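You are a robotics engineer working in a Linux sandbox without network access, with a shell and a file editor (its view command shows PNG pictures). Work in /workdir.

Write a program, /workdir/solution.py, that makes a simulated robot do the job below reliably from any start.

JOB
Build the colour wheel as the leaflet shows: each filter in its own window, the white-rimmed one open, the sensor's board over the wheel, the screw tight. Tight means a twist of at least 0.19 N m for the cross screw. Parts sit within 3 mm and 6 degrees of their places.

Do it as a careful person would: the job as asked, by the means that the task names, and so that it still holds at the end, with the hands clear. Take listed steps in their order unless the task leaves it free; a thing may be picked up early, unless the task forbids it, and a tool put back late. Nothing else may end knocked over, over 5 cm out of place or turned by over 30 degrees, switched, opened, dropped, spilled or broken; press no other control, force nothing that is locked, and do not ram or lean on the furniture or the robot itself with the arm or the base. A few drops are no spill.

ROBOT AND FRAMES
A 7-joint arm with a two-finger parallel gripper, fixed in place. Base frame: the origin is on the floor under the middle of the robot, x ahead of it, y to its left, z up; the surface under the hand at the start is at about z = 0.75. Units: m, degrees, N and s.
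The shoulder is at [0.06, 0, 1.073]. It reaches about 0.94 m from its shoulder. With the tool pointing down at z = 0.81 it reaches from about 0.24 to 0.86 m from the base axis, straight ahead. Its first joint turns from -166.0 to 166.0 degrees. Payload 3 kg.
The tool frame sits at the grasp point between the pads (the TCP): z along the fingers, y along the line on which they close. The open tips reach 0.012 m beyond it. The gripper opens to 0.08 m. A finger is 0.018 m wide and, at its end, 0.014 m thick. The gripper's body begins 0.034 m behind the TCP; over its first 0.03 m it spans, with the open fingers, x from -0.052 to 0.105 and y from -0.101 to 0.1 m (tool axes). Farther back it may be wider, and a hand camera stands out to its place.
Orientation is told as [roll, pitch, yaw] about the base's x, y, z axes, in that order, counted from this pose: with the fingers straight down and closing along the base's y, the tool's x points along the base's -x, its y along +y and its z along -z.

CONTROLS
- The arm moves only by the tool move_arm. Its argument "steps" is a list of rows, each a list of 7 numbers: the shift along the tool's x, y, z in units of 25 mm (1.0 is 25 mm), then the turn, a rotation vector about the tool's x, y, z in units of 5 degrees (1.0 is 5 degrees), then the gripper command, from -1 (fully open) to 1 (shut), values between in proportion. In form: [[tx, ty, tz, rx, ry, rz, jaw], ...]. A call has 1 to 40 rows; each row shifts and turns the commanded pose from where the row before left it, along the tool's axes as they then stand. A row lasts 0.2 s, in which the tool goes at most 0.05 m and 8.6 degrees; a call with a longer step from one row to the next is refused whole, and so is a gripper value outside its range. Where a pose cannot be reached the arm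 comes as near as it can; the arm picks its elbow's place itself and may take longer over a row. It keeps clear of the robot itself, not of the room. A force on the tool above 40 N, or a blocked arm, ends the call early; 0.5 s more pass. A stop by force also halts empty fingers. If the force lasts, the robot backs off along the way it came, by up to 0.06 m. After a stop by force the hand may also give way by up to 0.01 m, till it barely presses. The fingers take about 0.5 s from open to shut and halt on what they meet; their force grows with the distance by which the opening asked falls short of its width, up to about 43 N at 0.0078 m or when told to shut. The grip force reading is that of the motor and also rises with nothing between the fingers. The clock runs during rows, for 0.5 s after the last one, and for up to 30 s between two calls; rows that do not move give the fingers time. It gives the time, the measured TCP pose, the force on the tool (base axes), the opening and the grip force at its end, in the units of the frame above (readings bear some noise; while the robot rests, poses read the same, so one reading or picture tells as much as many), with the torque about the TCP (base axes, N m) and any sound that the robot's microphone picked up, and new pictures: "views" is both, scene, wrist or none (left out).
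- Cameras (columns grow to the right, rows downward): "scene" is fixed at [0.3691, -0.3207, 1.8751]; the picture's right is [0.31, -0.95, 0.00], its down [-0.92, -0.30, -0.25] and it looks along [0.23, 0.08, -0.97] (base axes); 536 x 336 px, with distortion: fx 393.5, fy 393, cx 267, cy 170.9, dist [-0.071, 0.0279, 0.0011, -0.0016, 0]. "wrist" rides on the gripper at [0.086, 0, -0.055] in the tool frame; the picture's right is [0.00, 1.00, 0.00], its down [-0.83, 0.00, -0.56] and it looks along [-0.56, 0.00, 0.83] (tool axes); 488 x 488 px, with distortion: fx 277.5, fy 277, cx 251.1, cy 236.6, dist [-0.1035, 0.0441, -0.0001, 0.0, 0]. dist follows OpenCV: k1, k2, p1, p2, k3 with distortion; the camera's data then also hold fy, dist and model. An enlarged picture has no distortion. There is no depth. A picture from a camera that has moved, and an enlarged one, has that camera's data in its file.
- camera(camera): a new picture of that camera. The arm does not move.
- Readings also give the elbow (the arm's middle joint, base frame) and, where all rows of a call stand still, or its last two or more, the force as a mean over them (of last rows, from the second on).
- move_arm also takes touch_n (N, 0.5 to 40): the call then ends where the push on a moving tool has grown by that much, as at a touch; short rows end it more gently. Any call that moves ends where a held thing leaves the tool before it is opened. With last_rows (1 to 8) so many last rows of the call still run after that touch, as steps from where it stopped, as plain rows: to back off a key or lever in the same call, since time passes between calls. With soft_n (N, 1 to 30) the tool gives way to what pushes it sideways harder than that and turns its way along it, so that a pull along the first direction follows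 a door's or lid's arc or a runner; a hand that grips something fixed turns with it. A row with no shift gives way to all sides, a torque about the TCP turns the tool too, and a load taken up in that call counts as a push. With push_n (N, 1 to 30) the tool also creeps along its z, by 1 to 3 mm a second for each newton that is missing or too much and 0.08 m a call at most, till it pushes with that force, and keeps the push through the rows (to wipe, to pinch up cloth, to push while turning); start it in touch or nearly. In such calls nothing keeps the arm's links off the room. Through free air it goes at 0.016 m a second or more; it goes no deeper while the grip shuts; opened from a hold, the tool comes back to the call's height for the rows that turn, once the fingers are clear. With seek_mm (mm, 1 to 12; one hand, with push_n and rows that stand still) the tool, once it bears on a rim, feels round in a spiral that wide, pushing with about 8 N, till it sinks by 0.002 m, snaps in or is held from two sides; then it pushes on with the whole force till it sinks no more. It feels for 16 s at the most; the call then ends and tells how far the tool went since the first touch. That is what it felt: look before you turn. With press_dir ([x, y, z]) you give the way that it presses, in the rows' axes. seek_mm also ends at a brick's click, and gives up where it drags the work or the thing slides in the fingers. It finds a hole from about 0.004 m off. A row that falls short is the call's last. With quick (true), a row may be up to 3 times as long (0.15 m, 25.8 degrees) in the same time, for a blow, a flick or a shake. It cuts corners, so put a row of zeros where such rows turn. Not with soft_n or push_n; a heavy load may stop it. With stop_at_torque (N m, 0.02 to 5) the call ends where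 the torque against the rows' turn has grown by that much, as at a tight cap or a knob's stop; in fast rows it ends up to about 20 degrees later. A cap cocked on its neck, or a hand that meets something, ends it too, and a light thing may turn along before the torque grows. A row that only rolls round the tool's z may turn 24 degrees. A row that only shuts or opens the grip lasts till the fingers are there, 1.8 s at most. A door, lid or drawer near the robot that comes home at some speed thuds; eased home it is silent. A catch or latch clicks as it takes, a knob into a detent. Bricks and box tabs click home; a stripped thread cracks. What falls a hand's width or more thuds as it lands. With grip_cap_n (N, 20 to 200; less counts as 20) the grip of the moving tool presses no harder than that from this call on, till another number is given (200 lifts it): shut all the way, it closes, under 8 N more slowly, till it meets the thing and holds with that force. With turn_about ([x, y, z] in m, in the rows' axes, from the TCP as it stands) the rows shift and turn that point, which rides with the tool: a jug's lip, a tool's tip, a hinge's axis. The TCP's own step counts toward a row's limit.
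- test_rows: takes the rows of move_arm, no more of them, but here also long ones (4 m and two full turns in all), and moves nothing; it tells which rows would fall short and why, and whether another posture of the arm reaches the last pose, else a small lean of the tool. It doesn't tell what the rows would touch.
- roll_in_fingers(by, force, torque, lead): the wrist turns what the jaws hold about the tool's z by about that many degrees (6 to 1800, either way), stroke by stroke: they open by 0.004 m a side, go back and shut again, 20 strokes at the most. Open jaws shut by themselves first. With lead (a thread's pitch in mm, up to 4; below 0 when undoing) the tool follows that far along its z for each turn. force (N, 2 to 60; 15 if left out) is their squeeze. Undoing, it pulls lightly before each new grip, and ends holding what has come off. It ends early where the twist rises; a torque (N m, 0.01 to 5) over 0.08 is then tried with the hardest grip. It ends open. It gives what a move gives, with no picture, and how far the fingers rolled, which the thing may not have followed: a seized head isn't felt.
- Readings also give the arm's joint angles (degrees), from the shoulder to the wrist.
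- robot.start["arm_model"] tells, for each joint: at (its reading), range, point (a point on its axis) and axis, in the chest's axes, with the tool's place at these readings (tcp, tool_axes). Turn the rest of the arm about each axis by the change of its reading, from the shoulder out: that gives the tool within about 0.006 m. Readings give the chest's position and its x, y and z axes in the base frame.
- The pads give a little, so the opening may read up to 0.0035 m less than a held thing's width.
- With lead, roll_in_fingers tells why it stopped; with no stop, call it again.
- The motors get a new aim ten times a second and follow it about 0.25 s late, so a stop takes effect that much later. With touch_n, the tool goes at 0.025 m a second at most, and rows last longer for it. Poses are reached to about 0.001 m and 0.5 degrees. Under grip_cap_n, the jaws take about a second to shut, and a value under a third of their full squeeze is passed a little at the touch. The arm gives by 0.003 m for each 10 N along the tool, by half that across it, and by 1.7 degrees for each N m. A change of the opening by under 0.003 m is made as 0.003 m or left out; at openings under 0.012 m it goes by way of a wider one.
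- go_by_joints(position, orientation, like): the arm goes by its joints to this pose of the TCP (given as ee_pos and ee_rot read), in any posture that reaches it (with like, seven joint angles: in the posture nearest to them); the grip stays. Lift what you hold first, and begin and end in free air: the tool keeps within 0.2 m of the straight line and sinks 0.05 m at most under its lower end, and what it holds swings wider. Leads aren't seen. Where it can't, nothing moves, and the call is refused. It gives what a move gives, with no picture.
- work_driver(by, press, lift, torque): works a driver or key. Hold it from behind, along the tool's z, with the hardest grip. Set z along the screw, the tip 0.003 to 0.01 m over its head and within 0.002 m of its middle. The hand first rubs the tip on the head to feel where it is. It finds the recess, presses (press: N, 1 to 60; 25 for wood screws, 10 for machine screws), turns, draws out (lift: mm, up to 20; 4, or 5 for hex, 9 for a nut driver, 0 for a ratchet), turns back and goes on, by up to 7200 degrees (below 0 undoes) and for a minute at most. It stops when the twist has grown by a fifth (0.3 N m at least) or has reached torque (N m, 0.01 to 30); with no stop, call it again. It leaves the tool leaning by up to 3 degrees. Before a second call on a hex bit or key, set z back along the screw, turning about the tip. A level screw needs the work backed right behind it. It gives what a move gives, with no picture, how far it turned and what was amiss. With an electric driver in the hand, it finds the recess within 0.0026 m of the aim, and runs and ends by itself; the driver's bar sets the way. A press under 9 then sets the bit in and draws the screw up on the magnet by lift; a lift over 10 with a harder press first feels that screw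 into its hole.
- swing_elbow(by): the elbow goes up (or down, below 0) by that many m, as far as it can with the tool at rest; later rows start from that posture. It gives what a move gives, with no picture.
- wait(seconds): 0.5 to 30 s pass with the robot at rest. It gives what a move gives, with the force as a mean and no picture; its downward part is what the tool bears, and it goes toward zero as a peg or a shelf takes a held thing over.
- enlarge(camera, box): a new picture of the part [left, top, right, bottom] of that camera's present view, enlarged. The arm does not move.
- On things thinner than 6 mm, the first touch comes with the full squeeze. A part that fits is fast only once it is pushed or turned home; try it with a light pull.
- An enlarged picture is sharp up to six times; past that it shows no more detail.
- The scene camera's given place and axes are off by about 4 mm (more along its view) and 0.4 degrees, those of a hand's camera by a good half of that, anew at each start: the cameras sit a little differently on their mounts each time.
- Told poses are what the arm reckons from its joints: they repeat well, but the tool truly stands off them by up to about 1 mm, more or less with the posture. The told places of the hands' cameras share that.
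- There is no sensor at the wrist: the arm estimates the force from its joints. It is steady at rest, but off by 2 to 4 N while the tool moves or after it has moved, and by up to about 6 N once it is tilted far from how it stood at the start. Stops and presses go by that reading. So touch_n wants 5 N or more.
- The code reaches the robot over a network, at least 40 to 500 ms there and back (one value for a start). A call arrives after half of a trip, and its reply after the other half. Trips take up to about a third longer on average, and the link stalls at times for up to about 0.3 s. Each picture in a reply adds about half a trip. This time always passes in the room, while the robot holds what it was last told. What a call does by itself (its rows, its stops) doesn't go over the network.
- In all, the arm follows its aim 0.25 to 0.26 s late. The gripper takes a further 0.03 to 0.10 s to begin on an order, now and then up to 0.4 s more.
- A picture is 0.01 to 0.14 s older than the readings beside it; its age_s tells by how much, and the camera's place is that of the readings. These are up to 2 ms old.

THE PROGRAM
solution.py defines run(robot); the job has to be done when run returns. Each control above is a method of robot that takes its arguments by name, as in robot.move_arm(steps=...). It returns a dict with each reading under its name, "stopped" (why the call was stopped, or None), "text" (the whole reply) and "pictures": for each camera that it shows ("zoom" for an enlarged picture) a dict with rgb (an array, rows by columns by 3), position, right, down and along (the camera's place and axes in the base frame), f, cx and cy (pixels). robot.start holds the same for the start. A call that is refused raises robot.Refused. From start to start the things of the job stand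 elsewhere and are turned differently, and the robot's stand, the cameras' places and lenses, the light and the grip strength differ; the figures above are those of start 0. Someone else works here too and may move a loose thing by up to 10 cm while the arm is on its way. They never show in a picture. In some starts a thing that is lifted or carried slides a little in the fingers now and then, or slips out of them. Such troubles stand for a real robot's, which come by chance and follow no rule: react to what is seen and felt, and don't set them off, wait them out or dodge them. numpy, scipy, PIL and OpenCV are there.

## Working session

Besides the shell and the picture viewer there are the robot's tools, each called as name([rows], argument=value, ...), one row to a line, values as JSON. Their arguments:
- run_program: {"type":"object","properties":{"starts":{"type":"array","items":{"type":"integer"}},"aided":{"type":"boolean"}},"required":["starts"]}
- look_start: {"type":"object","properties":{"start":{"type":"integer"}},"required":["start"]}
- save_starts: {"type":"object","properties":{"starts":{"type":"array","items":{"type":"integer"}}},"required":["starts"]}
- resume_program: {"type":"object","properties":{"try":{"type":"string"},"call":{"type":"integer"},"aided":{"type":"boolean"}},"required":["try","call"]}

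Start 0 reads:
time: 0.0
ee_pos: [0.2399, -0.4783, 1.0671]
ee_rot: [0.0, 0.0, 0.0]
contact_force: [0.0, 0.0, 0.0]
ft_torque: [0.0, 0.0, 0.0]
finger_gap: 0.08
gripper_force: 0.1
joint angles: [-66.1, -5.9, -3.3, 126.0, -0.4, 59.9, -69.1]
elbow: [0.0761, -0.047, 1.3961]
chest position: [0.0001, -0.0001, 1.073]
chest axes: [[1.0, 0.0004, 0.0], [-0.0004, 1.0, 0.0], [0.0, 0.0, 1.0]]
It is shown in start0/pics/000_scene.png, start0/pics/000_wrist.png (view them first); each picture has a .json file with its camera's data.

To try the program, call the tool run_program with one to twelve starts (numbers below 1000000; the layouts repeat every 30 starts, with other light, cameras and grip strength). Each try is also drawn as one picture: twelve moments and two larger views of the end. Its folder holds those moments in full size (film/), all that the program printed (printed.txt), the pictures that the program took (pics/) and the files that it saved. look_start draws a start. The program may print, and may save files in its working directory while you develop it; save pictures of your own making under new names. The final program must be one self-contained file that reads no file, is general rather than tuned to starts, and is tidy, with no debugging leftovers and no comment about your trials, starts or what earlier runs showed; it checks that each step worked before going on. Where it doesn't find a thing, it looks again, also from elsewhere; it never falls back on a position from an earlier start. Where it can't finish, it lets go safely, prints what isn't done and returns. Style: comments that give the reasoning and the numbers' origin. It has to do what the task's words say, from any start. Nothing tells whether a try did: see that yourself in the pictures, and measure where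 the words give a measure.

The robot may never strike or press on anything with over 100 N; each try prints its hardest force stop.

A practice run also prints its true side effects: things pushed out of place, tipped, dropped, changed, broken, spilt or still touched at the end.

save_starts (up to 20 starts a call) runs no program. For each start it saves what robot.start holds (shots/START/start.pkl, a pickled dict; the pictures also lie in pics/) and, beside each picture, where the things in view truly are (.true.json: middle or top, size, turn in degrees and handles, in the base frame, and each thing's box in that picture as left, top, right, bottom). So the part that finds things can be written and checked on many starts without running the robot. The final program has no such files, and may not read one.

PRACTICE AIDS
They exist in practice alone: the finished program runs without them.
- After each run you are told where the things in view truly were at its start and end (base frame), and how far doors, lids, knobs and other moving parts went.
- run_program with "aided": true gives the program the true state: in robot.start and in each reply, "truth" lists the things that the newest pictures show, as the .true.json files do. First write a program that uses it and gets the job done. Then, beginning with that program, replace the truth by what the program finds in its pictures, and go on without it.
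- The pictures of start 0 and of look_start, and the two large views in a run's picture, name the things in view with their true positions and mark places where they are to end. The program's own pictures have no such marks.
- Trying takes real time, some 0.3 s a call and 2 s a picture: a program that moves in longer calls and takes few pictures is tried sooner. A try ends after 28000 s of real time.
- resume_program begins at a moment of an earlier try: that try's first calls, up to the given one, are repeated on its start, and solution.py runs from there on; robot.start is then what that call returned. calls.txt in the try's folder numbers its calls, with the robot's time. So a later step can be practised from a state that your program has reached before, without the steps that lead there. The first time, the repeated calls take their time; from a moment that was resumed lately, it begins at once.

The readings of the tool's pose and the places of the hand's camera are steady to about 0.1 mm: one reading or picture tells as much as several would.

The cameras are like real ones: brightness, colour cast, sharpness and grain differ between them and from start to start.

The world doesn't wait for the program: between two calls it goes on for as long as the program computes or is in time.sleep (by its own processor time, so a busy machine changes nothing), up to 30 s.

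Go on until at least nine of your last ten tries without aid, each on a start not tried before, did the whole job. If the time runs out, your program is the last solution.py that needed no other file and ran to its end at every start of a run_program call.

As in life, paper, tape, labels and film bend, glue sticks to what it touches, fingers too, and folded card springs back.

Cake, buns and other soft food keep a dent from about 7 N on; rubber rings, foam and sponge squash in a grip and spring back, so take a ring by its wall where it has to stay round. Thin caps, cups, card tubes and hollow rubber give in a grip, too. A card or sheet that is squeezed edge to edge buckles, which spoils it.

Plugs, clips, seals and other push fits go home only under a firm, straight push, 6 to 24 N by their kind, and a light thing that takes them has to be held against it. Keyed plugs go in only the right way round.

```bash
cd /workdir; ls -laR . | head -50; cat start0/pics/*.json; nproc; free -g; python3 -c "import cv2, scipy, numpy; print(cv2.__version__, scipy.__version__, numpy.__version__)"; pip list 2>/dev/null
```

```text
.:
total 16
drwxr-xr-x  4 agent agent 4096 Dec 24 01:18 .
drwxr-xr-x 22 root  root  4096 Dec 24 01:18 ..
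drwxr-xr-x  2 agent agent 4096 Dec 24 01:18 pics
drwxr-xr-x  3 agent agent 4096 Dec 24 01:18 start0

./pics:
total 8
drwxr-xr-x 2 agent agent 4096 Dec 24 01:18 .
drwxr-xr-x 4 agent agent 4096 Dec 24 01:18 ..

./start0:
total 12
drwxr-xr-x 3 agent agent 4096 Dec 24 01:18 .
drwxr-xr-x 4 agent agent 4096 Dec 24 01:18 ..
drwxr-xr-x 2 agent agent 4096 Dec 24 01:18 pics

./start0/pics:
total 576
drwxr-xr-x 2 agent agent   4096 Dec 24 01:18 .
drwxr-xr-x 3 agent agent   4096 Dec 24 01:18 ..
-rw-r--r-- 1 agent agent    276 Jan  1  1970 000_scene.json
-rw-r--r-- 1 agent agent 286408 Jan  1  1970 000_scene.png
-rw-r--r-- 1 agent agent    272 Jan  1  1970 000_wrist.json
-rw-r--r-- 1 agent agent 285116 Jan  1  1970 000_wrist.png
{"position": [0.3691, -0.3207, 1.8751], "right": [0.3052, -0.9523, 0.0], "down": [-0.923, -0.2958, -0.2459], "along": [0.2342, 0.0751, -0.9693], "f": 393.5, "cx": 267.0, "cy": 170.9, "fy": 393.0, "dist": [-0.071, 0.0279, 0.0011, -0.0016, 0], "model": "radial", "age_s": 0.132}{"position": [0.1549, -0.4797, 1.1209], "right": [-0.0009, 1.0, -0.0009], "down": [0.8272, 0.0013, 0.562], "along": [0.562, -0.0003, -0.8272], "f": 277.5, "cx": 251.1, "cy": 236.6, "fy": 277.0, "dist": [-0.1035, 0.0441, -0.0001, 0.0, 0], "model": "radial", "age_s": 0.128}2
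               total        used        free      shared  buff/cache   available
Mem:               3           0           3           0           0           3
Swap:              0           0           0
4.12.0 1.16.1 2.3.5
```

View /workdir/start0/pics/000_scene.png

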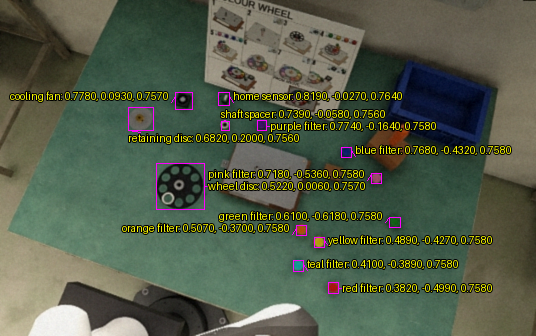

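View /workdir/start0/pics/000_wrist.png

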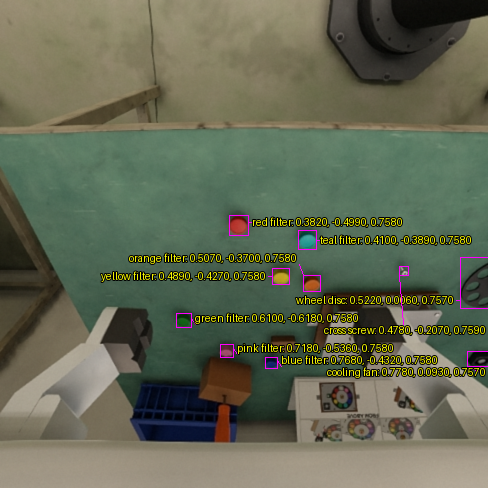

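save_starts(starts=[0,1,2,3,4,5,6,7,8,9,10,11,12,13,14,15,16,17,18,19])

```text
shots/0: start.pkl, pics/000_scene.true.json, pics/000_wrist.true.json
shots/1: start.pkl, pics/000_scene.true.json, pics/000_wrist.true.json
shots/2: start.pkl, pics/000_scene.true.json, pics/000_wrist.true.json
shots/3: start.pkl, pics/000_scene.true.json, pics/000_wrist.true.json
shots/4: start.pkl, pics/000_scene.true.json, pics/000_wrist.true.json
shots/5: start.pkl, pics/000_scene.true.json, pics/000_wrist.true.json
shots/6: start.pkl, pics/000_scene.true.json, pics/000_wrist.true.json
shots/7: start.pkl, pics/000_scene.true.json, pics/000_wrist.true.json
shots/8: start.pkl, pics/000_scene.true.json, pics/000_wrist.true.json
shots/9: start.pkl, pics/000_scene.true.json, pics/000_wrist.true.json
shots/10: start.pkl, pics/000_scene.true.json, pics/000_wrist.true.json
shots/11: start.pkl, pics/000_scene.true.json, pics/000_wrist.true.json
shots/12: start.pkl, pics/000_scene.true.json, pics/000_wrist.true.json
shots/13: start.pkl, pics/000_scene.true.json, pics/000_wrist.true.json
shots/14: start.pkl, pics/000_scene.true.json, pics/000_wrist.true.json
shots/15: start.pkl, pics/000_scene.true.json, pics/000_wrist.true.json
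shots/16: start.pkl, pics/000_scene.true.json, pics/000_wrist.true.json
shots/17: start.pkl, pics/000_scene.true.json, pics/000_wrist.true.json
shots/18: start.pkl, pics/000_scene.true.json, pics/000_wrist.true.json
shots/19: start.pkl, pics/000_scene.true.json, pics/000_wrist.true.json
```

look_start(start=1)

```text
time: 0.0
ee_pos: [0.4267, -0.2299, 1.1242]
ee_rot: [0.0, 0.1, 0.0]
contact_force: [0.0, 0.0, 0.0]
ft_torque: [0.0, 0.0, 0.0]
finger_gap: 0.0801
gripper_force: 0.0
joint angles: [-10.4, -23.4, -19.3, 133.7, -8.1, 68.9, -25.2]
elbow: [0.0021, -0.0171, 1.3938]
chest position: [0.0001, -0.0, 1.0731]
chest axes: [[1.0, 0.0, 0.0], [0.0, 1.0, 0.0], [0.0, 0.0, 1.0]]
pictures: runs/002_start1/pics/000_scene.png, runs/002_start1/pics/000_wrist.png
```

```bash
cd /workdir; ls -R shots/0; cat shots/0/pics/000_scene.true.json; echo; cat shots/0/pics/000_wrist.true.json; python3 -c "
import pickle
d=pickle.load(open('shots/0/start.pkl','rb'))
for k,v in d.items():
    if k!='pictures': print(k,v)
    else:
        for c,p in v.items(): print(c,{a:(b if a!='rgb' else b.shape) for a,b in p.items()})
"
```

```text
shots/0:
pics
start.pkl

shots/0/pics:
000_scene.json
000_scene.png
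000_scene.true.json
000_wrist.json
000_wrist.png
000_wrist.true.json
{"time_s": 0.0, "things": [{"name": "shaft spacer", "centre": [0.739, -0.058, 0.756], "size": [0.024, 0.024, 0.012], "yaw": -115.0, "tilt": 0, "foot_top_z": [0.75, 0.762], "box": [221, 121, 229, 130]}, {"name": "wheel disc", "centre": [0.522, 0.006, 0.757], "size": [0.138, 0.138, 0.015], "yaw": -112.0, "tilt": 0, "foot_top_z": [0.75, 0.765], "box": [156, 163, 204, 209]}, {"name": "red filter", "centre": [0.382, -0.499, 0.758], "size": [0.028, 0.028, 0.016], "yaw": 90.0, "tilt": 0, "foot_top_z": [0.75, 0.766], "box": [328, 282, 338, 293]}, {"name": "orange filter", "centre": [0.507, -0.37, 0.758], "size": [0.028, 0.028, 0.016], "yaw": 102.0, "tilt": 0, "foot_top_z": [0.75, 0.766], "box": [296, 225, 306, 235]}, {"name": "yellow filter", "centre": [0.489, -0.427, 0.758], "size": [0.028, 0.028, 0.016], "yaw": 168.0, "tilt": 0, "foot_top_z": [0.75, 0.766], "box": [314, 237, 324, 247]}, {"name": "green filter", "centre": [0.61, -0.618, 0.758], "size": [0.028, 0.028, 0.016], "yaw": 48.0, "tilt": 0, "foot_top_z": [0.75, 0.766], "box": [389, 217, 400, 227]}, {"name": "teal filter", "centre": [0.41, -0.389, 0.758], "size": [0.028, 0.028, 0.016], "yaw": 165.0, "tilt": 0, "foot_top_z": [0.75, 0.766], "box": [293, 260, 303, 271]}, {"name": "blue filter", "centre": [0.768, -0.432, 0.758], "size": [0.028, 0.028, 0.016], "yaw": -92.0, "tilt": 0, "foot_top_z": [0.75, 0.766], "box": [341, 147, 351, 157]}, {"name": "purple filter", "centre": [0.774, -0.164, 0.758], "size": [0.028, 0.028, 0.016], "yaw": 78.0, "tilt": 0, "foot_top_z": [0.75, 0.766], "box": [257, 120, 266, 130]}, {"name": "pink filter", "centre": [0.718, -0.536, 0.758], "size": [0.028, 0.028, 0.016], "yaw": 72.0, "tilt": 0, "foot_top_z": [0.75, 0.766], "box":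 [371, 173, 381, 183]}, {"name": "retaining disc", "centre": [0.682, 0.2, 0.756], "size": [0.077, 0.077, 0.012], "yaw": 83.0, "tilt": 0, "foot_top_z": [0.75, 0.761], "box": [128, 107, 153, 130]}, {"name": "home sensor", "centre": [0.819, -0.027, 0.764], "size": [0.027, 0.024, 0.028], "yaw": -92.0, "tilt": 0, "foot_top_z": [0.75, 0.778], "box": [218, 92, 229, 105]}, {"name": "cooling fan", "centre": [0.778, 0.093, 0.757], "size": [0.041, 0.041, 0.015], "yaw": 92.0, "tilt": 0, "foot_top_z": [0.75, 0.765], "box": [175, 92, 192, 109]}, {"name": "cross screw", "centre": [0.478, -0.207, 0.759], "size": [0.011, 0.011, 0.018], "yaw": 81.0, "tilt": 0, "foot_top_z": [0.75, 0.768]}]}
{"time_s": 0.0, "things": [{"name": "shaft spacer", "centre": [0.739, -0.058, 0.756], "size": [0.024, 0.024, 0.012], "yaw": -115.0, "tilt": 0, "foot_top_z": [0.75, 0.762]}, {"name": "wheel disc", "centre": [0.522, 0.006, 0.757], "size": [0.138, 0.138, 0.015], "yaw": -112.0, "tilt": 0, "foot_top_z": [0.75, 0.765], "box": [460, 257, 505, 308]}, {"name": "red filter", "centre": [0.382, -0.499, 0.758], "size": [0.028, 0.028, 0.016], "yaw": 90.0, "tilt": 0, "foot_top_z": [0.75, 0.766], "box": [229, 215, 248, 235]}, {"name": "orange filter", "centre": [0.507, -0.37, 0.758], "size": [0.028, 0.028, 0.016], "yaw": 102.0, "tilt": 0, "foot_top_z": [0.75, 0.766], "box": [303, 275, 320, 291]}, {"name": "yellow filter", "centre": [0.489, -0.427, 0.758], "size": [0.028, 0.028, 0.016], "yaw": 168.0, "tilt": 0, "foot_top_z": [0.75, 0.766], "box": [272, 268, 289, 284]}, {"name": "green filter", "centre": [0.61, -0.618, 0.758], "size": [0.028, 0.028, 0.016], "yaw": 48.0, "tilt": 0, "foot_top_z": [0.75, 0.766], "box": [176, 313, 191, 327]}, {"name": "teal filter", "centre": [0.41, -0.389, 0.758], "size": [0.028, 0.028, 0.016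], "yaw": 165.0, "tilt": 0, "foot_top_z": [0.75, 0.766], "box": [298, 230, 316, 249]}, {"name": "blue filter", "centre": [0.768, -0.432, 0.758], "size": [0.028, 0.028, 0.016], "yaw": -92.0, "tilt": 0, "foot_top_z": [0.75, 0.766], "box": [265, 357, 277, 368]}, {"name": "purple filter", "centre": [0.774, -0.164, 0.758], "size": [0.028, 0.028, 0.016], "yaw": 78.0, "tilt": 0, "foot_top_z": [0.75, 0.766]}, {"name": "pink filter", "centre": [0.718, -0.536, 0.758], "size": [0.028, 0.028, 0.016], "yaw": 72.0, "tilt": 0, "foot_top_z": [0.75, 0.766], "box": [220, 344, 233, 357]}, {"name": "retaining disc", "centre": [0.682, 0.2, 0.756], "size": [0.077, 0.077, 0.012], "yaw": 83.0, "tilt": 0, "foot_top_z": [0.75, 0.761]}, {"name": "home sensor", "centre": [0.819, -0.027, 0.764], "size": [0.027, 0.024, 0.028], "yaw": -92.0, "tilt": 0, "foot_top_z": [0.75, 0.778]}, {"name": "cooling fan", "centre": [0.778, 0.093, 0.757], "size": [0.041, 0.041, 0.015], "yaw": 92.0, "tilt": 0, "foot_top_z": [0.75, 0.765], "box": [467, 351, 494, 366]}, {"name": "cross screw", "centre": [0.478, -0.207, 0.759], "size": [0.011, 0.011, 0.018], "yaw": 81.0, "tilt": 0, "foot_top_z": [0.75, 0.768], "box": [399, 266, 408, 275]}]}stopped None
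text time: 0.0
ee_pos: [0.2399, -0.4783, 1.0671]
ee_rot: [0.0, 0.0, 0.0]
contact_force: [0.0, 0.0, 0.0]
ft_torque: [0.0, 0.0, 0.0]
finger_gap: 0.08
gripper_force: 0.1
joint angles: [-66.1, -5.9, -3.3, 126.0, -0.4, 59.9, -69.1]
elbow: [0.0761, -0.047, 1.3961]
chest position: [0.0001, -0.0001, 1.073]
chest axes: [[1.0, 0.0004, 0.0], [-0.0004, 1.0, 0.0], [0.0, 0.0, 1.0]]
time 0.0
ee_pos [0.2399, -0.4783, 1.0671]
ee_rot [0.0, 0.0, 0.0]
contact_force [0.0, 0.0, 0.0]
ft_torque [0.0, 0.0, 0.0]
finger_gap 0.08
gripper_force 0.1
joint angles [-66.1, -5.9, -3.3, 126.0, -0.4, 59.9, -69.1]
elbow [0.0761, -0.047, 1.3961]
chest position [0.0001, -0.0001, 1.073]
chest axes [[1.0, 0.0004, 0.0], [-0.0004, 1.0, 0.0], [0.0, 0.0, 1.0]]
scene {'position': array([ 0.3691, -0.3207,  1.8751]), 'right': array([ 0.3052, -0.9523,  0.    ]), 'down': array([-0.923 , -0.2958, -0.2459]), 'along': array([ 0.2342,  0.0751, -0.9693]), 'f': 393.5, 'cx': 267.0, 'cy': 170.9, 'fy': 393.0, 'dist': array([-0.071 ,  0.0279,  0.0011, -0.0016,  0.    ]), 'model': 'radial', 'age_s': 0.132, 'rgb': (336, 536, 3)}
wrist {'position': array([ 0.1549, -0.4797,  1.1209]), 'right': array([-9.e-04,  1.e+00, -9.e-04]), 'down': array([0.8272, 0.0013, 0.562 ]), 'along': array([ 5.620e-01, -3.000e-04, -8.272e-01]), 'f': 277.5, 'cx': 251.1, 'cy': 236.6, 'fy': 277.0, 'dist': array([-1.035e-01,  4.410e-02, -1.000e-04,  0.000e+00,  0.000e+00]), 'model': 'radial', 'age_s': 0.128, 'rgb': (488, 488, 3)}
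arm_model {'at': [-66.05, -5.9, -3.26, 126.04, -0.43, 59.86, -69.08], 'range': [[-164.0, 164.0], [-99.0, 99.0], [-164.0, 164.0], [6.0, 174.0], [-164.0, 164.0], [-33.0, 179.0], [-209.0, 119.0]], 'point': [[0.06, 0.0, 0.0], [0.06, 0.0, 0.0], [0.0468, 0.0297, 0.3143], [0.0758, -0.0471, 0.3228], [0.2085, -0.3962, 0.2013], [0.2085, -0.3962, 0.2013], [0.2398, -0.4784, 0.0942]], 'axis': [[0.0, 0.0, 1.0], [0.9139, 0.4059, 0.0], [-0.0417, 0.0939, 0.9947], [0.9354, 0.3535, 0.0058], [0.3084, -0.8079, -0.5023], [0.9341, 0.357, -0.0006], [-0.0006, 0.0, -1.0]], 'slides': [False, False, False, False, False, False, False], 'tcp': [0.2398, -0.4784, -0.0058], 'tool_axes': [[-1.0, 0.0002, 0.0006], [0.0002, 1.0, 0.0], [-0.0006, 0.0, -1.0]]}
```

View /workdir/runs/002_start1/pics/000_scene.png

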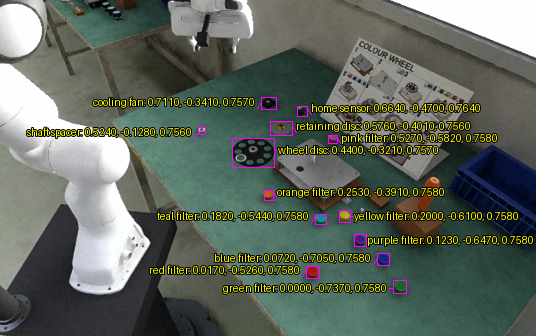

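View /workdir/runs/002_start1/pics/000_wrist.png

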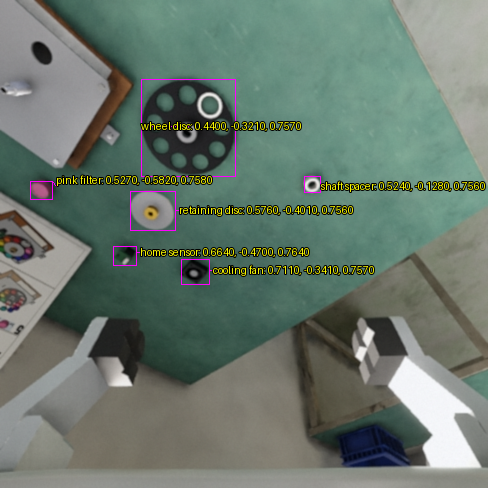

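save_starts(starts=[20,21,22,23,24,25,26,27,28,29])

```text
shots/20: start.pkl, pics/000_scene.true.json, pics/000_wrist.true.json
shots/21: start.pkl, pics/000_scene.true.json, pics/000_wrist.true.json
shots/22: start.pkl, pics/000_scene.true.json, pics/000_wrist.true.json
shots/23: start.pkl, pics/000_scene.true.json, pics/000_wrist.true.json
shots/24: start.pkl, pics/000_scene.true.json, pics/000_wrist.true.json
shots/25: start.pkl, pics/000_scene.true.json, pics/000_wrist.true.json
shots/26: start.pkl, pics/000_scene.true.json, pics/000_wrist.true.json
shots/27: start.pkl, pics/000_scene.true.json, pics/000_wrist.true.json
shots/28: start.pkl, pics/000_scene.true.json, pics/000_wrist.true.json
shots/29: start.pkl, pics/000_scene.true.json, pics/000_wrist.true.json
```

```bash
cd /workdir; mkdir -p tmp; cat > tmp/sheet.py <<'E'
import pickle, numpy as np, cv2, json
ims=[]
for s in range(30):
    d=pickle.load(open(f'shots/{s}/start.pkl','rb'))
    p=d['pictures']['scene']; w=d['pictures']['wrist']
    im=p['rgb'][:,:,::-1].copy()
    print(s,d['ee_pos'],d['ee_rot'],im.shape,p['position'],p['along'],p['f'],w['rgb'].shape,w['f'],np.round(w['position']-d['ee_pos'],4),w['along'],d['chest position'])
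    im=cv2.resize(im,(536,336))
    cv2.putText(im,str(s),(5,20),0,0.7,(0,255,255),2)
    ims.append(im)
for k in range(3):
    a=ims[k*12:(k+1)*12]
    while len(a)%3: a.append(a[0]*0)
    cv2.imwrite(f'tmp/sheet{k}.png',np.vstack([np.hstack(a[i:i+3]) for i in range(0,len(a),3)]))
E
python3 tmp/sheet.py
```

```text
0 [0.2399, -0.4783, 1.0671] [0.0, 0.0, 0.0] (336, 536, 3) [ 0.3691 -0.3207  1.8751] [ 0.2342  0.0751 -0.9693] 393.5 (488, 488, 3) 277.5 [-0.085  -0.0014  0.0538] [ 5.620e-01 -3.000e-04 -8.272e-01] [0.0001, -0.0001, 1.073]
1 [0.4267, -0.2299, 1.1242] [0.0, 0.1, 0.0] (336, 536, 3) [-0.4448 -0.4667  1.5747] [ 0.6975  0.081  -0.712 ] 368.0 (488, 488, 3) 277.5 [-0.0854 -0.0013  0.0536] [ 0.562   0.0019 -0.8271] [0.0001, -0.0, 1.0731]
2 [0.4628, 0.0037, 1.1076] [0.0, 0.1, -0.1] (336, 536, 3) [ 0.3861 -0.2829  1.8375] [ 0.2276  0.1304 -0.965 ] 380.6 (488, 488, 3) 277.5 [-0.0859 -0.0006  0.054 ] [ 5.627e-01 -6.000e-04 -8.267e-01] [-0.0001, 0.0, 1.0729]
3 [0.4893, -0.0753, 1.1171] [0.0, 0.0, 0.0] (336, 536, 3) [0.4549 0.5369 1.832 ] [ 0.0957 -0.194  -0.9763] 329.4 (488, 488, 3) 277.5 [-0.0856  0.0006  0.0541] [ 0.5627  0.001  -0.8266] [0.0, -0.0001, 1.0731]
4 [0.3247, 0.3606, 1.1126] [0.0, 0.0, 0.0] (336, 536, 3) [-0.3519  0.4396  1.4855] [ 0.7608  0.0226 -0.6486] 413.7 (488, 488, 3) 277.5 [-0.0862  0.0007  0.0537] [ 5.621e-01 -7.000e-04 -8.271e-01] [0.0, -0.0002, 1.0732]
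5 [0.3138, -0.2357, 1.1064] [-0.1, 0.0, 0.2] (336, 536, 3) [ 0.4794 -0.0575  1.9172] [ 0.0641 -0.1554 -0.9858] 307.1 (488, 488, 3) 277.5 [-0.0857  0.0007  0.0536] [ 0.5613 -0.001  -0.8277] [-0.0, -0.0001, 1.073]
6 [0.2594, 0.4947, 1.1] [0.1, -0.1, 0.0] (336, 536, 3) [0.248  0.1207 1.8225] [ 0.2619  0.216  -0.9406] 353.3 (488, 488, 3) 277.5 [-0.0848  0.0003  0.054 ] [ 5.627e-01  7.000e-04 -8.266e-01] [0.0, 0.0001, 1.073]
7 [0.4697, 0.0525, 1.093] [-0.1, 0.1, 0.0] (336, 536, 3) [ 0.4261 -0.3664  1.8468] [ 0.1441  0.1842 -0.9723] 283.3 (488, 488, 3) 277.5 [-0.0848  0.0008  0.0538] [ 0.5612 -0.003  -0.8277] [0.0001, -0.0, 1.0732]
8 [0.3806, -0.2211, 1.0722] [0.0, 0.0, 0.0] (336, 536, 3) [0.4563 0.0187 1.8242] [ 0.1725 -0.2604 -0.95  ] 350.3 (488, 488, 3) 277.5 [-0.0846  0.0003  0.0539] [ 0.5627  0.0012 -0.8267] [0.0001, -0.0001, 1.0729]
9 [0.2237, 0.398, 1.0729] [-0.1, 0.2, -0.1] (336, 536, 3) [0.462  0.1452 1.845 ] [-0.0135  0.2513 -0.9678] 312.9 (488, 488, 3) 277.5 [-0.086   0.0012  0.0535] [ 0.5592 -0.0022 -0.8291] [-0.0, -0.0, 1.0728]
10 [0.4971, -0.091, 1.113] [0.0, 0.1, 0.0] (336, 536, 3) [ 0.2304 -0.1798  2.164 ] [ 0.2577  0.0242 -0.9659] 425.6 (488, 488, 3) 277.5 [-0.0848  0.0003  0.0538] [ 0.5618  0.0015 -0.8273] [-0.0001, 0.0, 1.0731]
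11 [0.4894, -0.0896, 1.0574] [0.0, 0.0, 0.1] (336, 536, 3) [0.2377 0.3473 2.1956] [ 0.2809 -0.1698 -0.9446] 425.6 (488, 488, 3) 277.5 [-0.0866  0.0002  0.0537] [ 0.5637 -0.001  -0.826 ] [-0.0, 0.0001, 1.073]
12 [0.4952, 0.2588, 1.0235] [0.0, 0.0, 0.0] (336, 536, 3) [ 0.3012 -0.8864  1.9765] [ 0.2314  0.5055 -0.8312] 425.6 (488, 488, 3) 277.5 [-0.0845 -0.0004  0.0536] [ 0.562   0.0011 -0.8271] [-0.0, 0.0001, 1.0732]
13 [0.147, 0.3508, 1.0294] [0.1, 0.0, 0.0] (336, 536, 3) [0.3793 0.2545 1.9083] [ 0.1583 -0.0301 -0.9869] 364.0 (488, 488, 3) 277.5 [-0.0849 -0.0008  0.0536] [ 0.5632  0.0025 -0.8263] [0.0001, -0.0001, 1.0731]
14 [0.2605, -0.3386, 1.0832] [0.1, 0.1, 0.1] (336, 536, 3) [0.4378 0.1333 1.8718] [ 0.1415 -0.2251 -0.964 ] 326.6 (488, 488, 3) 277.5 [-0.0845 -0.0012  0.0538] [ 0.5612  0.004  -0.8277] [0.0, 0.0001, 1.073]
15 [0.3654, -0.274, 1.1145] [0.0, 0.0, 0.0] (336, 536, 3) [0.4613 0.1829 1.8459] [ 0.1494 -0.1659 -0.9748] 364.3 (488, 488, 3) 277.5 [-0.0848  0.0007  0.0537] [ 0.5629  0.0013 -0.8266] [0.0001, 0.0003, 1.0731]
16 [0.3961, 0.2669, 1.1027] [0.0, 0.0, 0.0] (336, 536, 3) [0.2879 0.196  1.8829] [ 0.2244  0.1019 -0.9692] 365.0 (488, 488, 3) 277.5 [-0.0848  0.0001  0.0539] [ 0.5629  0.0011 -0.8265] [0.0001, 0.0001, 1.0731]
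17 [0.3847, 0.2957, 1.0299] [0.0, 0.0, 0.0] (336, 536, 3) [0.2348 0.3351 1.8293] [ 0.2714  0.0416 -0.9616] 405.5 (488, 488, 3) 277.5 [-0.0855  0.0007  0.0537] [ 5.613e-01  6.000e-04 -8.277e-01] [-0.0001, 0.0001, 1.0728]
18 [0.4165, 0.2505, 1.0218] [0.0, -0.1, 0.1] (336, 536, 3) [0.2704 0.1735 1.8585] [ 0.239  -0.1871 -0.9528] 375.3 (488, 488, 3) 277.5 [-0.0862  0.0008  0.0537] [ 0.5636  0.0027 -0.8261] [0.0001, -0.0001, 1.0731]
19 [0.4496, 0.0185, 1.0344] [0.0, 0.0, 0.0] (336, 536, 3) [0.221  0.1668 1.8786] [ 0.202   0.3179 -0.9264] 425.6 (488, 488, 3) 277.5 [-0.0867 -0.0003  0.0539] [ 5.624e-01 -5.000e-04 -8.268e-01] [-0.0, -0.0002, 1.073]
20 [0.3966, -0.0755, 1.0318] [0.0, -0.1, -0.2] (336, 536, 3) [ 0.2558 -0.0647  1.8337] [ 0.25   -0.1481 -0.9569] 379.5 (488, 488, 3) 277.5 [-0.0865  0.0005  0.0539] [ 0.5636 -0.0022 -0.8261] [-0.0001, 0.0001, 1.073]
21 [0.0511, 0.418, 1.1062] [0.1, 0.0, 0.0] (336, 536, 3) [ 0.5287 -0.0041  1.8199] [-0.1084  0.2926 -0.9501] 326.8 (488, 488, 3) 277.5 [-0.087  -0.0004  0.0536] [ 0.5629  0.0025 -0.8266] [-0.0, -0.0001, 1.073]
22 [0.5505, -0.0737, 1.1053] [0.0, 0.0, 0.1] (336, 536, 3) [ 0.4493 -0.3138  1.8171] [ 0.1516  0.0038 -0.9884] 327.2 (488, 488, 3) 277.5 [-0.0846 -0.0008  0.0537] [ 0.5613  0.0011 -0.8276] [-0.0001, -0.0, 1.073]
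23 [0.4745, -0.1007, 1.0265] [0.0, 0.0, 0.0] (336, 536, 3) [0.3719 0.2886 1.8153] [ 0.2129 -0.1364 -0.9675] 344.7 (488, 488, 3) 277.5 [-0.0847 -0.0004  0.0541] [ 5.629e-01  2.000e-04 -8.265e-01] [-0.0, 0.0, 1.0731]
24 [0.5471, 0.0209, 1.0659] [0.0, -0.1, 0.0] (336, 536, 3) [ 0.1057 -0.5339  2.2397] [ 0.2318  0.1826 -0.9555] 364.3 (488, 488, 3) 277.5 [-0.0862 -0.0007  0.054 ] [ 5.627e-01 -4.000e-04 -8.267e-01] [0.0001, -0.0001, 1.0729]
25 [0.5245, 0.0465, 1.0608] [0.0, 0.0, -0.1] (336, 536, 3) [ 0.2639 -0.5048  2.234 ] [ 0.1701  0.1489 -0.9741] 393.2 (488, 488, 3) 277.5 [-0.085   0.0004  0.0539] [ 5.638e-01  6.000e-04 -8.259e-01] [0.0001, 0.0, 1.0729]
26 [0.3425, 0.3434, 1.0985] [0.0, 0.0, 0.0] (336, 536, 3) [0.4279 0.2014 1.9245] [ 0.1238  0.0012 -0.9923] 386.9 (488, 488, 3) 277.5 [-0.0862  0.0008  0.0537] [ 5.621e-01 -7.000e-04 -8.270e-01] [0.0, -0.0001, 1.0729]
27 [0.4734, 0.2906, 1.046] [0.0, 0.0, 0.0] (336, 536, 3) [ 0.4044 -0.1972  1.8496] [ 0.1804  0.1154 -0.9768] 282.0 (488, 488, 3) 277.5 [-0.0853  0.0008  0.054 ] [ 0.562   0.001  -0.8271] [0.0001, -0.0001, 1.0729]
28 [0.397, 0.1018, 1.0382] [0.0, 0.0, 0.0] (336, 536, 3) [ 0.256  -0.2788  2.238 ] [ 0.1579  0.1139 -0.9809] 401.1 (488, 488, 3) 277.5 [-0.0845 -0.0006  0.0538] [ 5.626e-01 -2.000e-04 -8.267e-01] [-0.0, 0.0, 1.073]
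29 [0.1144, 0.4946, 1.1162] [0.0, 0.0, 0.0] (336, 536, 3) [0.3836 0.2815 1.8412] [ 0.1476  0.0763 -0.9861] 318.7 (488, 488, 3) 277.5 [-0.085  -0.0001  0.0539] [ 0.5627 -0.0012 -0.8267] [-0.0001, -0.0001, 1.0731]
```

View /workdir/tmp/sheet0.png

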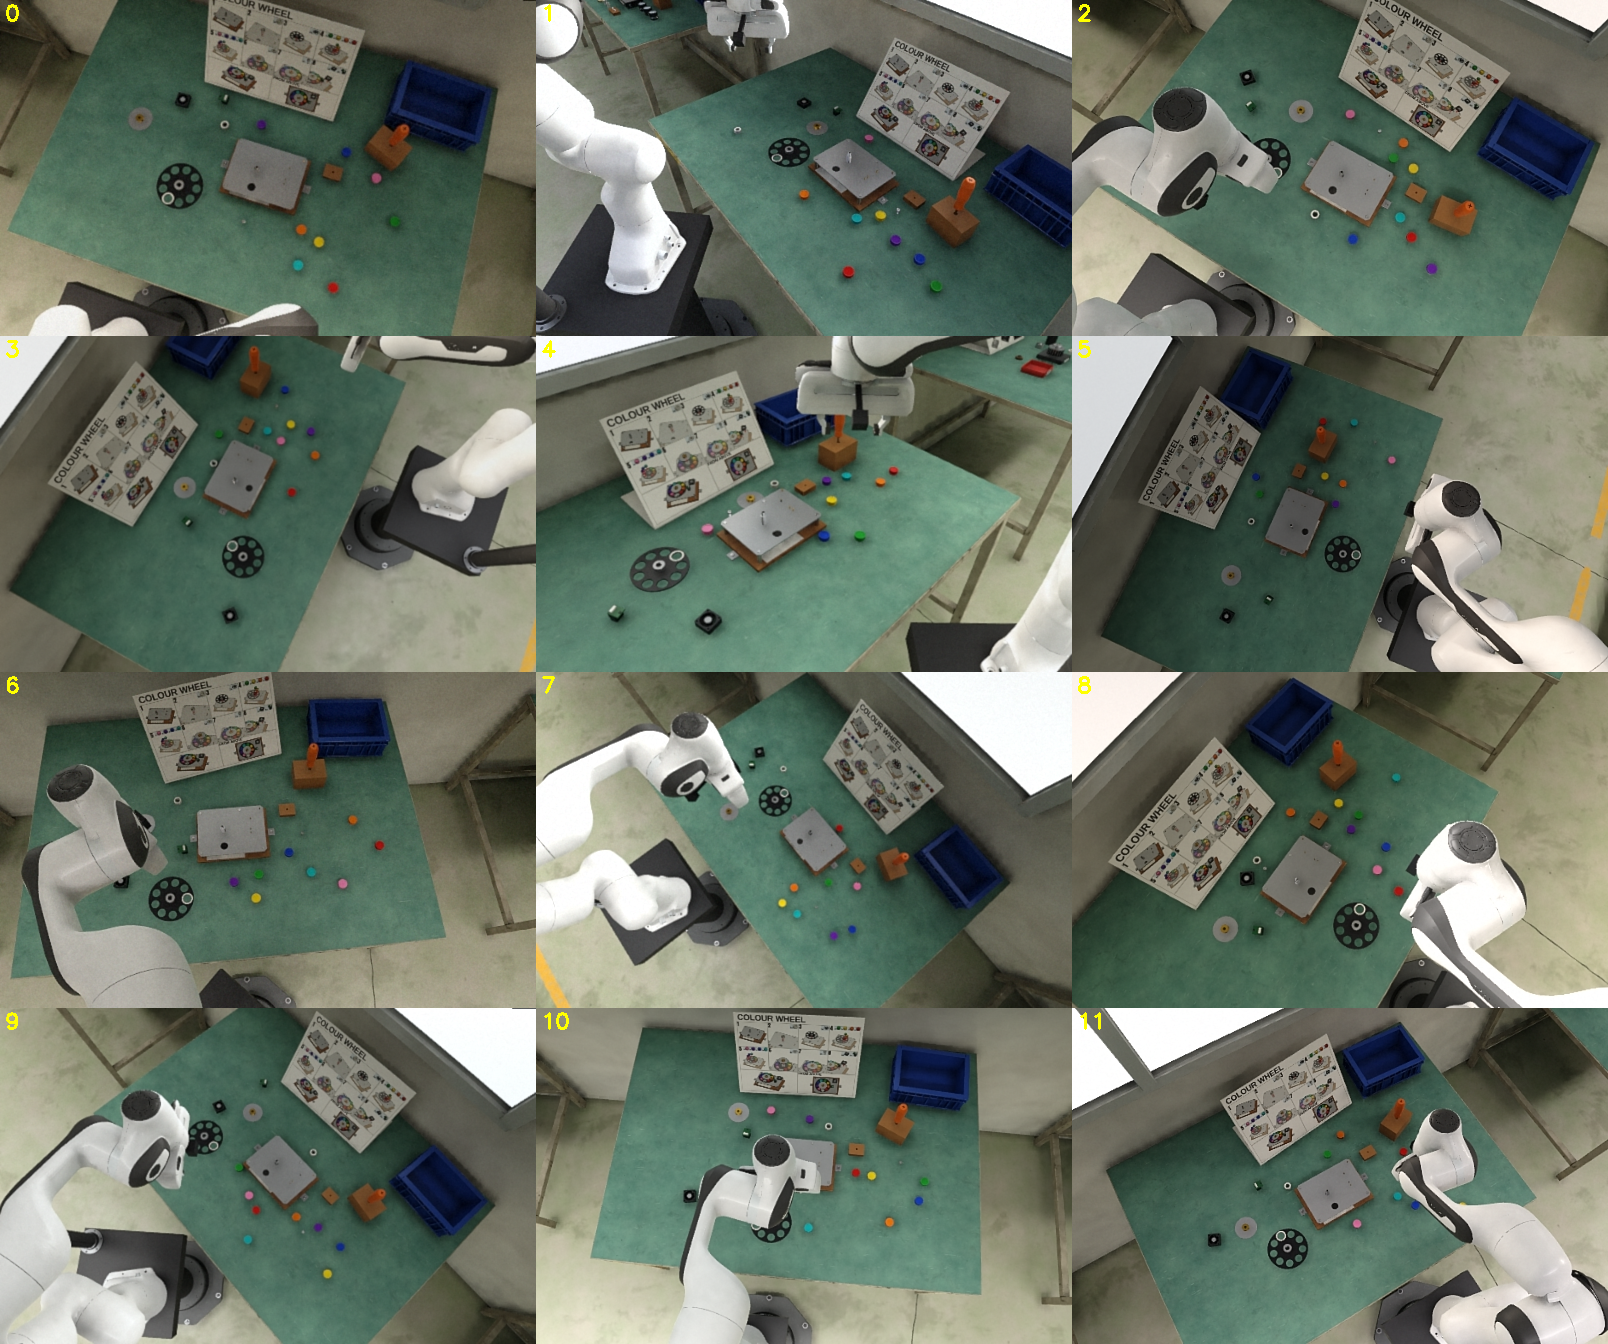

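View /workdir/tmp/sheet1.png

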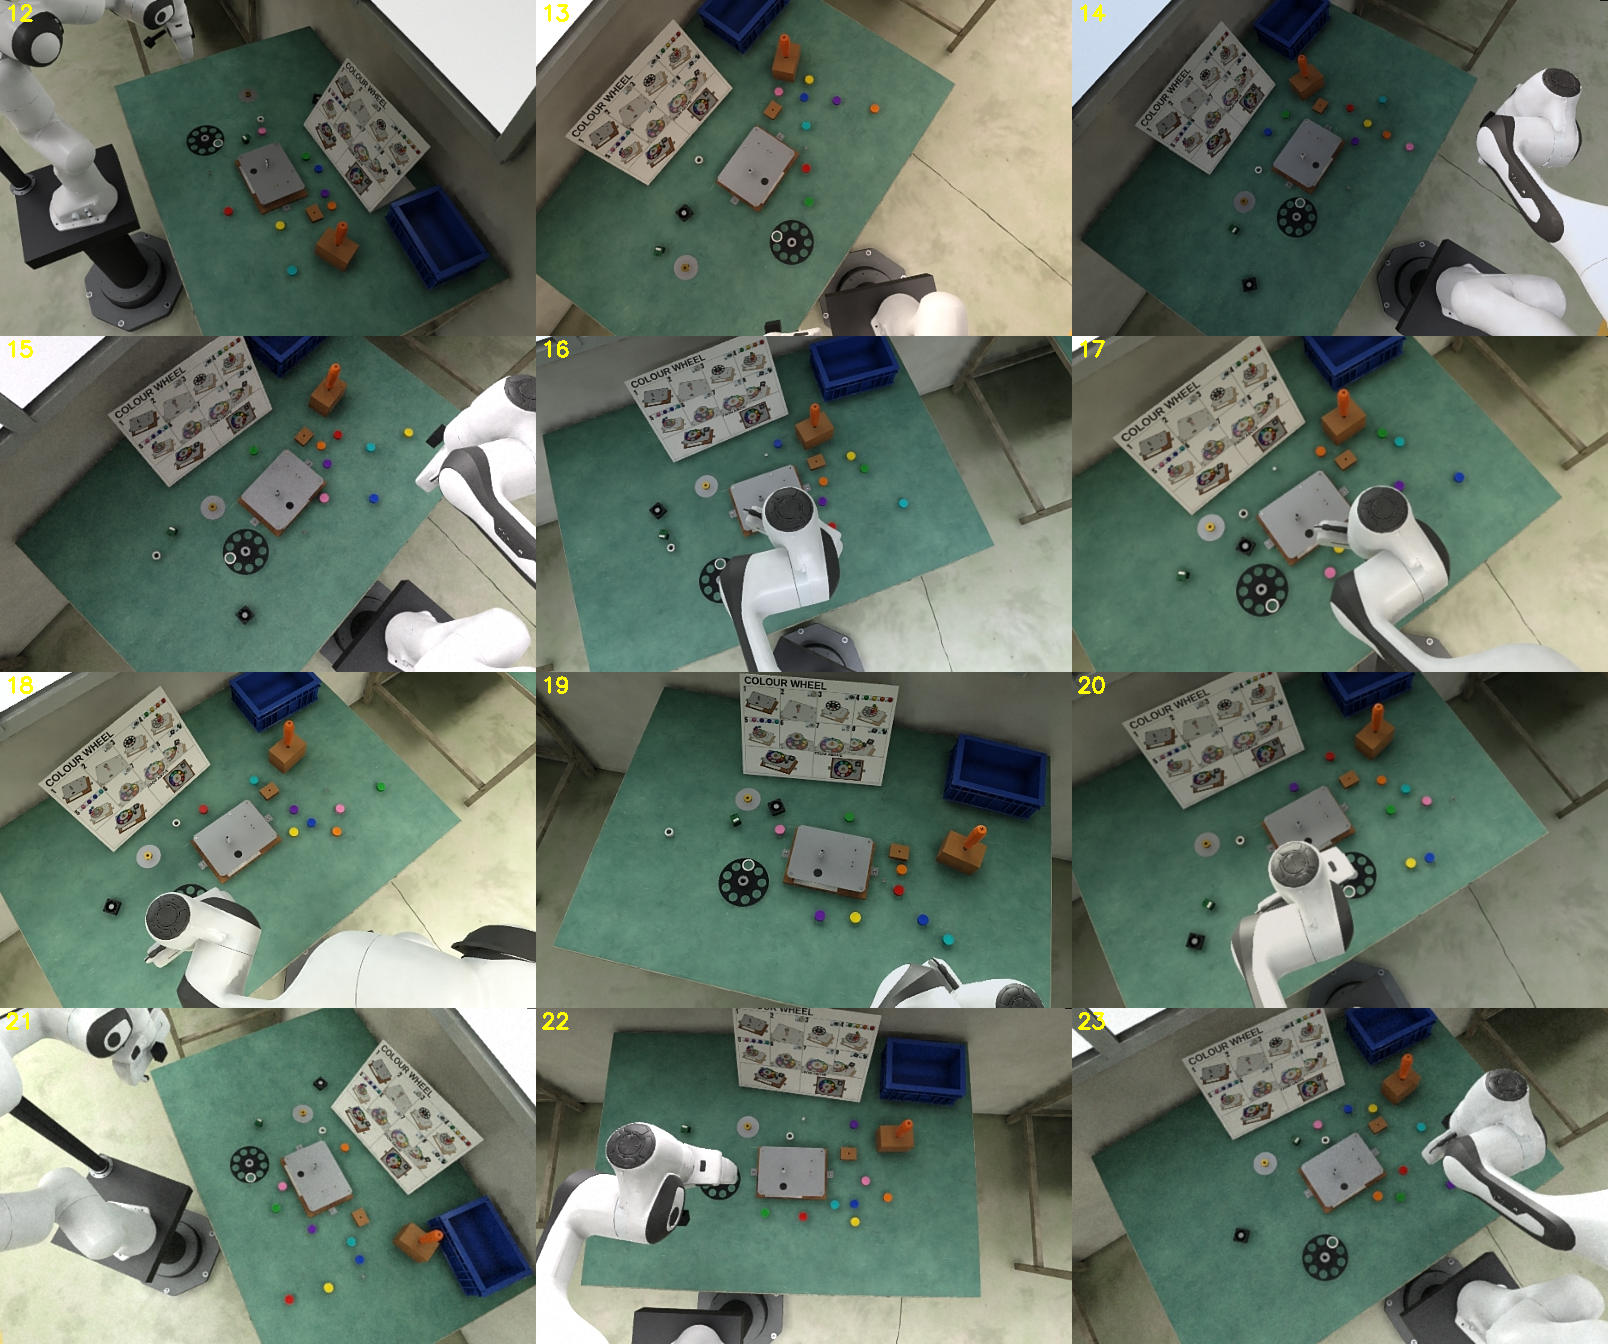

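View /workdir/tmp/sheet2.png

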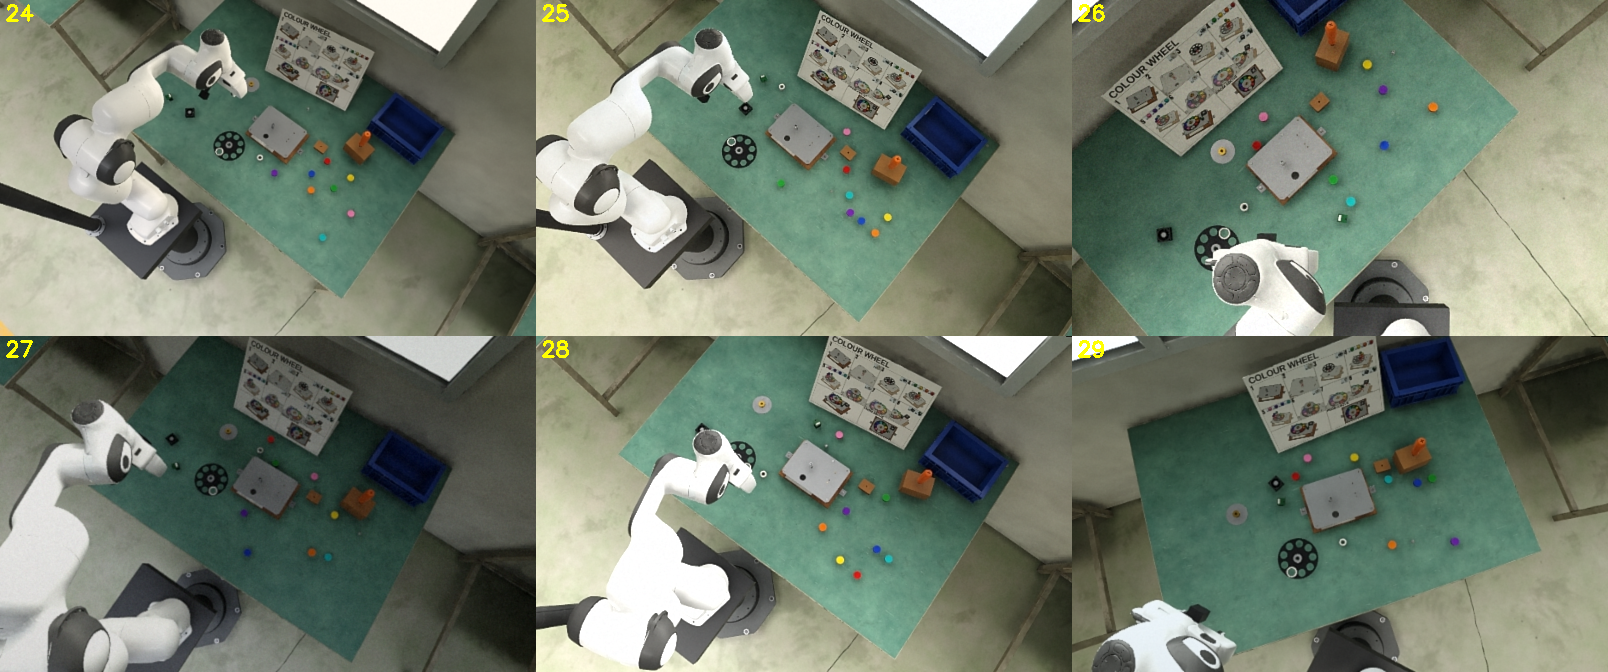

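```bash
cd /workdir; cat > tmp/lib0.py <<'E'
import numpy as np, cv2, pickle
from scipy.spatial.transform import Rotation as Rot
R0=np.diag([-1.,1,-1])
def rotm(rpy): return Rot.from_euler('xyz',rpy,degrees=True).as_matrix()@R0
class Arm:
    def __init__(s,robot):
        s.r=robot; s.last=robot.start; s.jaw=-1
        s.p=np.array(s.last['ee_pos']); s.R=rotm(s.last['ee_rot'])
    def upd(s,o):
        s.last=o; s.p=np.array(o['ee_pos']); s.R=rotm(o['ee_rot']); return o
    def go(s,p,rpy,step=0.04,ang=8,**k):
        R=rotm(rpy); p=np.array(p,float)
        rv=Rot.from_matrix(s.R.T@R).as_rotvec()
        n=int(max(1,np.ceil(np.linalg.norm(p-s.p)/step),np.ceil(np.degrees(np.linalg.norm(rv))/ang)))
        rows=[];Rc=s.R
        for i in range(n):
            rows.append([*(Rc.T@(p-s.p)/n/0.025),*(np.degrees(rv)/n/5),s.jaw]); Rc=Rc@Rot.from_rotvec(rv/n).as_matrix()
        o=s.upd(s.r.move_arm(steps=[[float(x) for x in r] for r in rows],**k))
        print('go',np.round(p,4),rpy,'->',o['ee_pos'],o['ee_rot'],o['contact_force'],o['stopped'],o['joint angles'],o['time'])
        return o
def proj(c,P):
    d=np.array(P)-c['position']; x=d@c['right']/(d@c['along']); y=d@c['down']/(d@c['along'])
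    k=c.get('dist',[0]*5); r2=x*x+y*y; g=1+k[0]*r2+k[1]*r2*r2
    return np.array([c['cx']+c['f']*x*g,c['cy']+c.get('fy',c['f'])*y*g])
E
cat tmp/lib0.py > solution.py; cat >> solution.py <<'E'
def run(robot):
    a=Arm(robot)
    print(robot.start.get('truth'))
    o=robot.enlarge(camera='scene',box=[195,0,375,125])
    print(o['text']); print({k:v for k,v in o['pictures']['zoom'].items() if k!='rgb'}, o['pictures']['zoom']['rgb'].shape, o.keys())
    o=a.go([0.72,-0.2,1.08],[0,-25,0],views='both')
    print(o['text'])
    for b in ([60,60,430,430],[60,100,260,300],[230,100,430,300],[60,220,260,420],[230,220,430,420]):
        o=robot.enlarge(camera='wrist',box=b)
        print({k:v for k,v in o['pictures']['zoom'].items() if k!='rgb'}, o['pictures']['zoom']['rgb'].shape)
    o=a.go([0.66,-0.22,0.95],[0,20,0],views='both')
    o=robot.enlarge(camera='wrist',box=[100,60,400,360])
E
```

```text
(no output)
```

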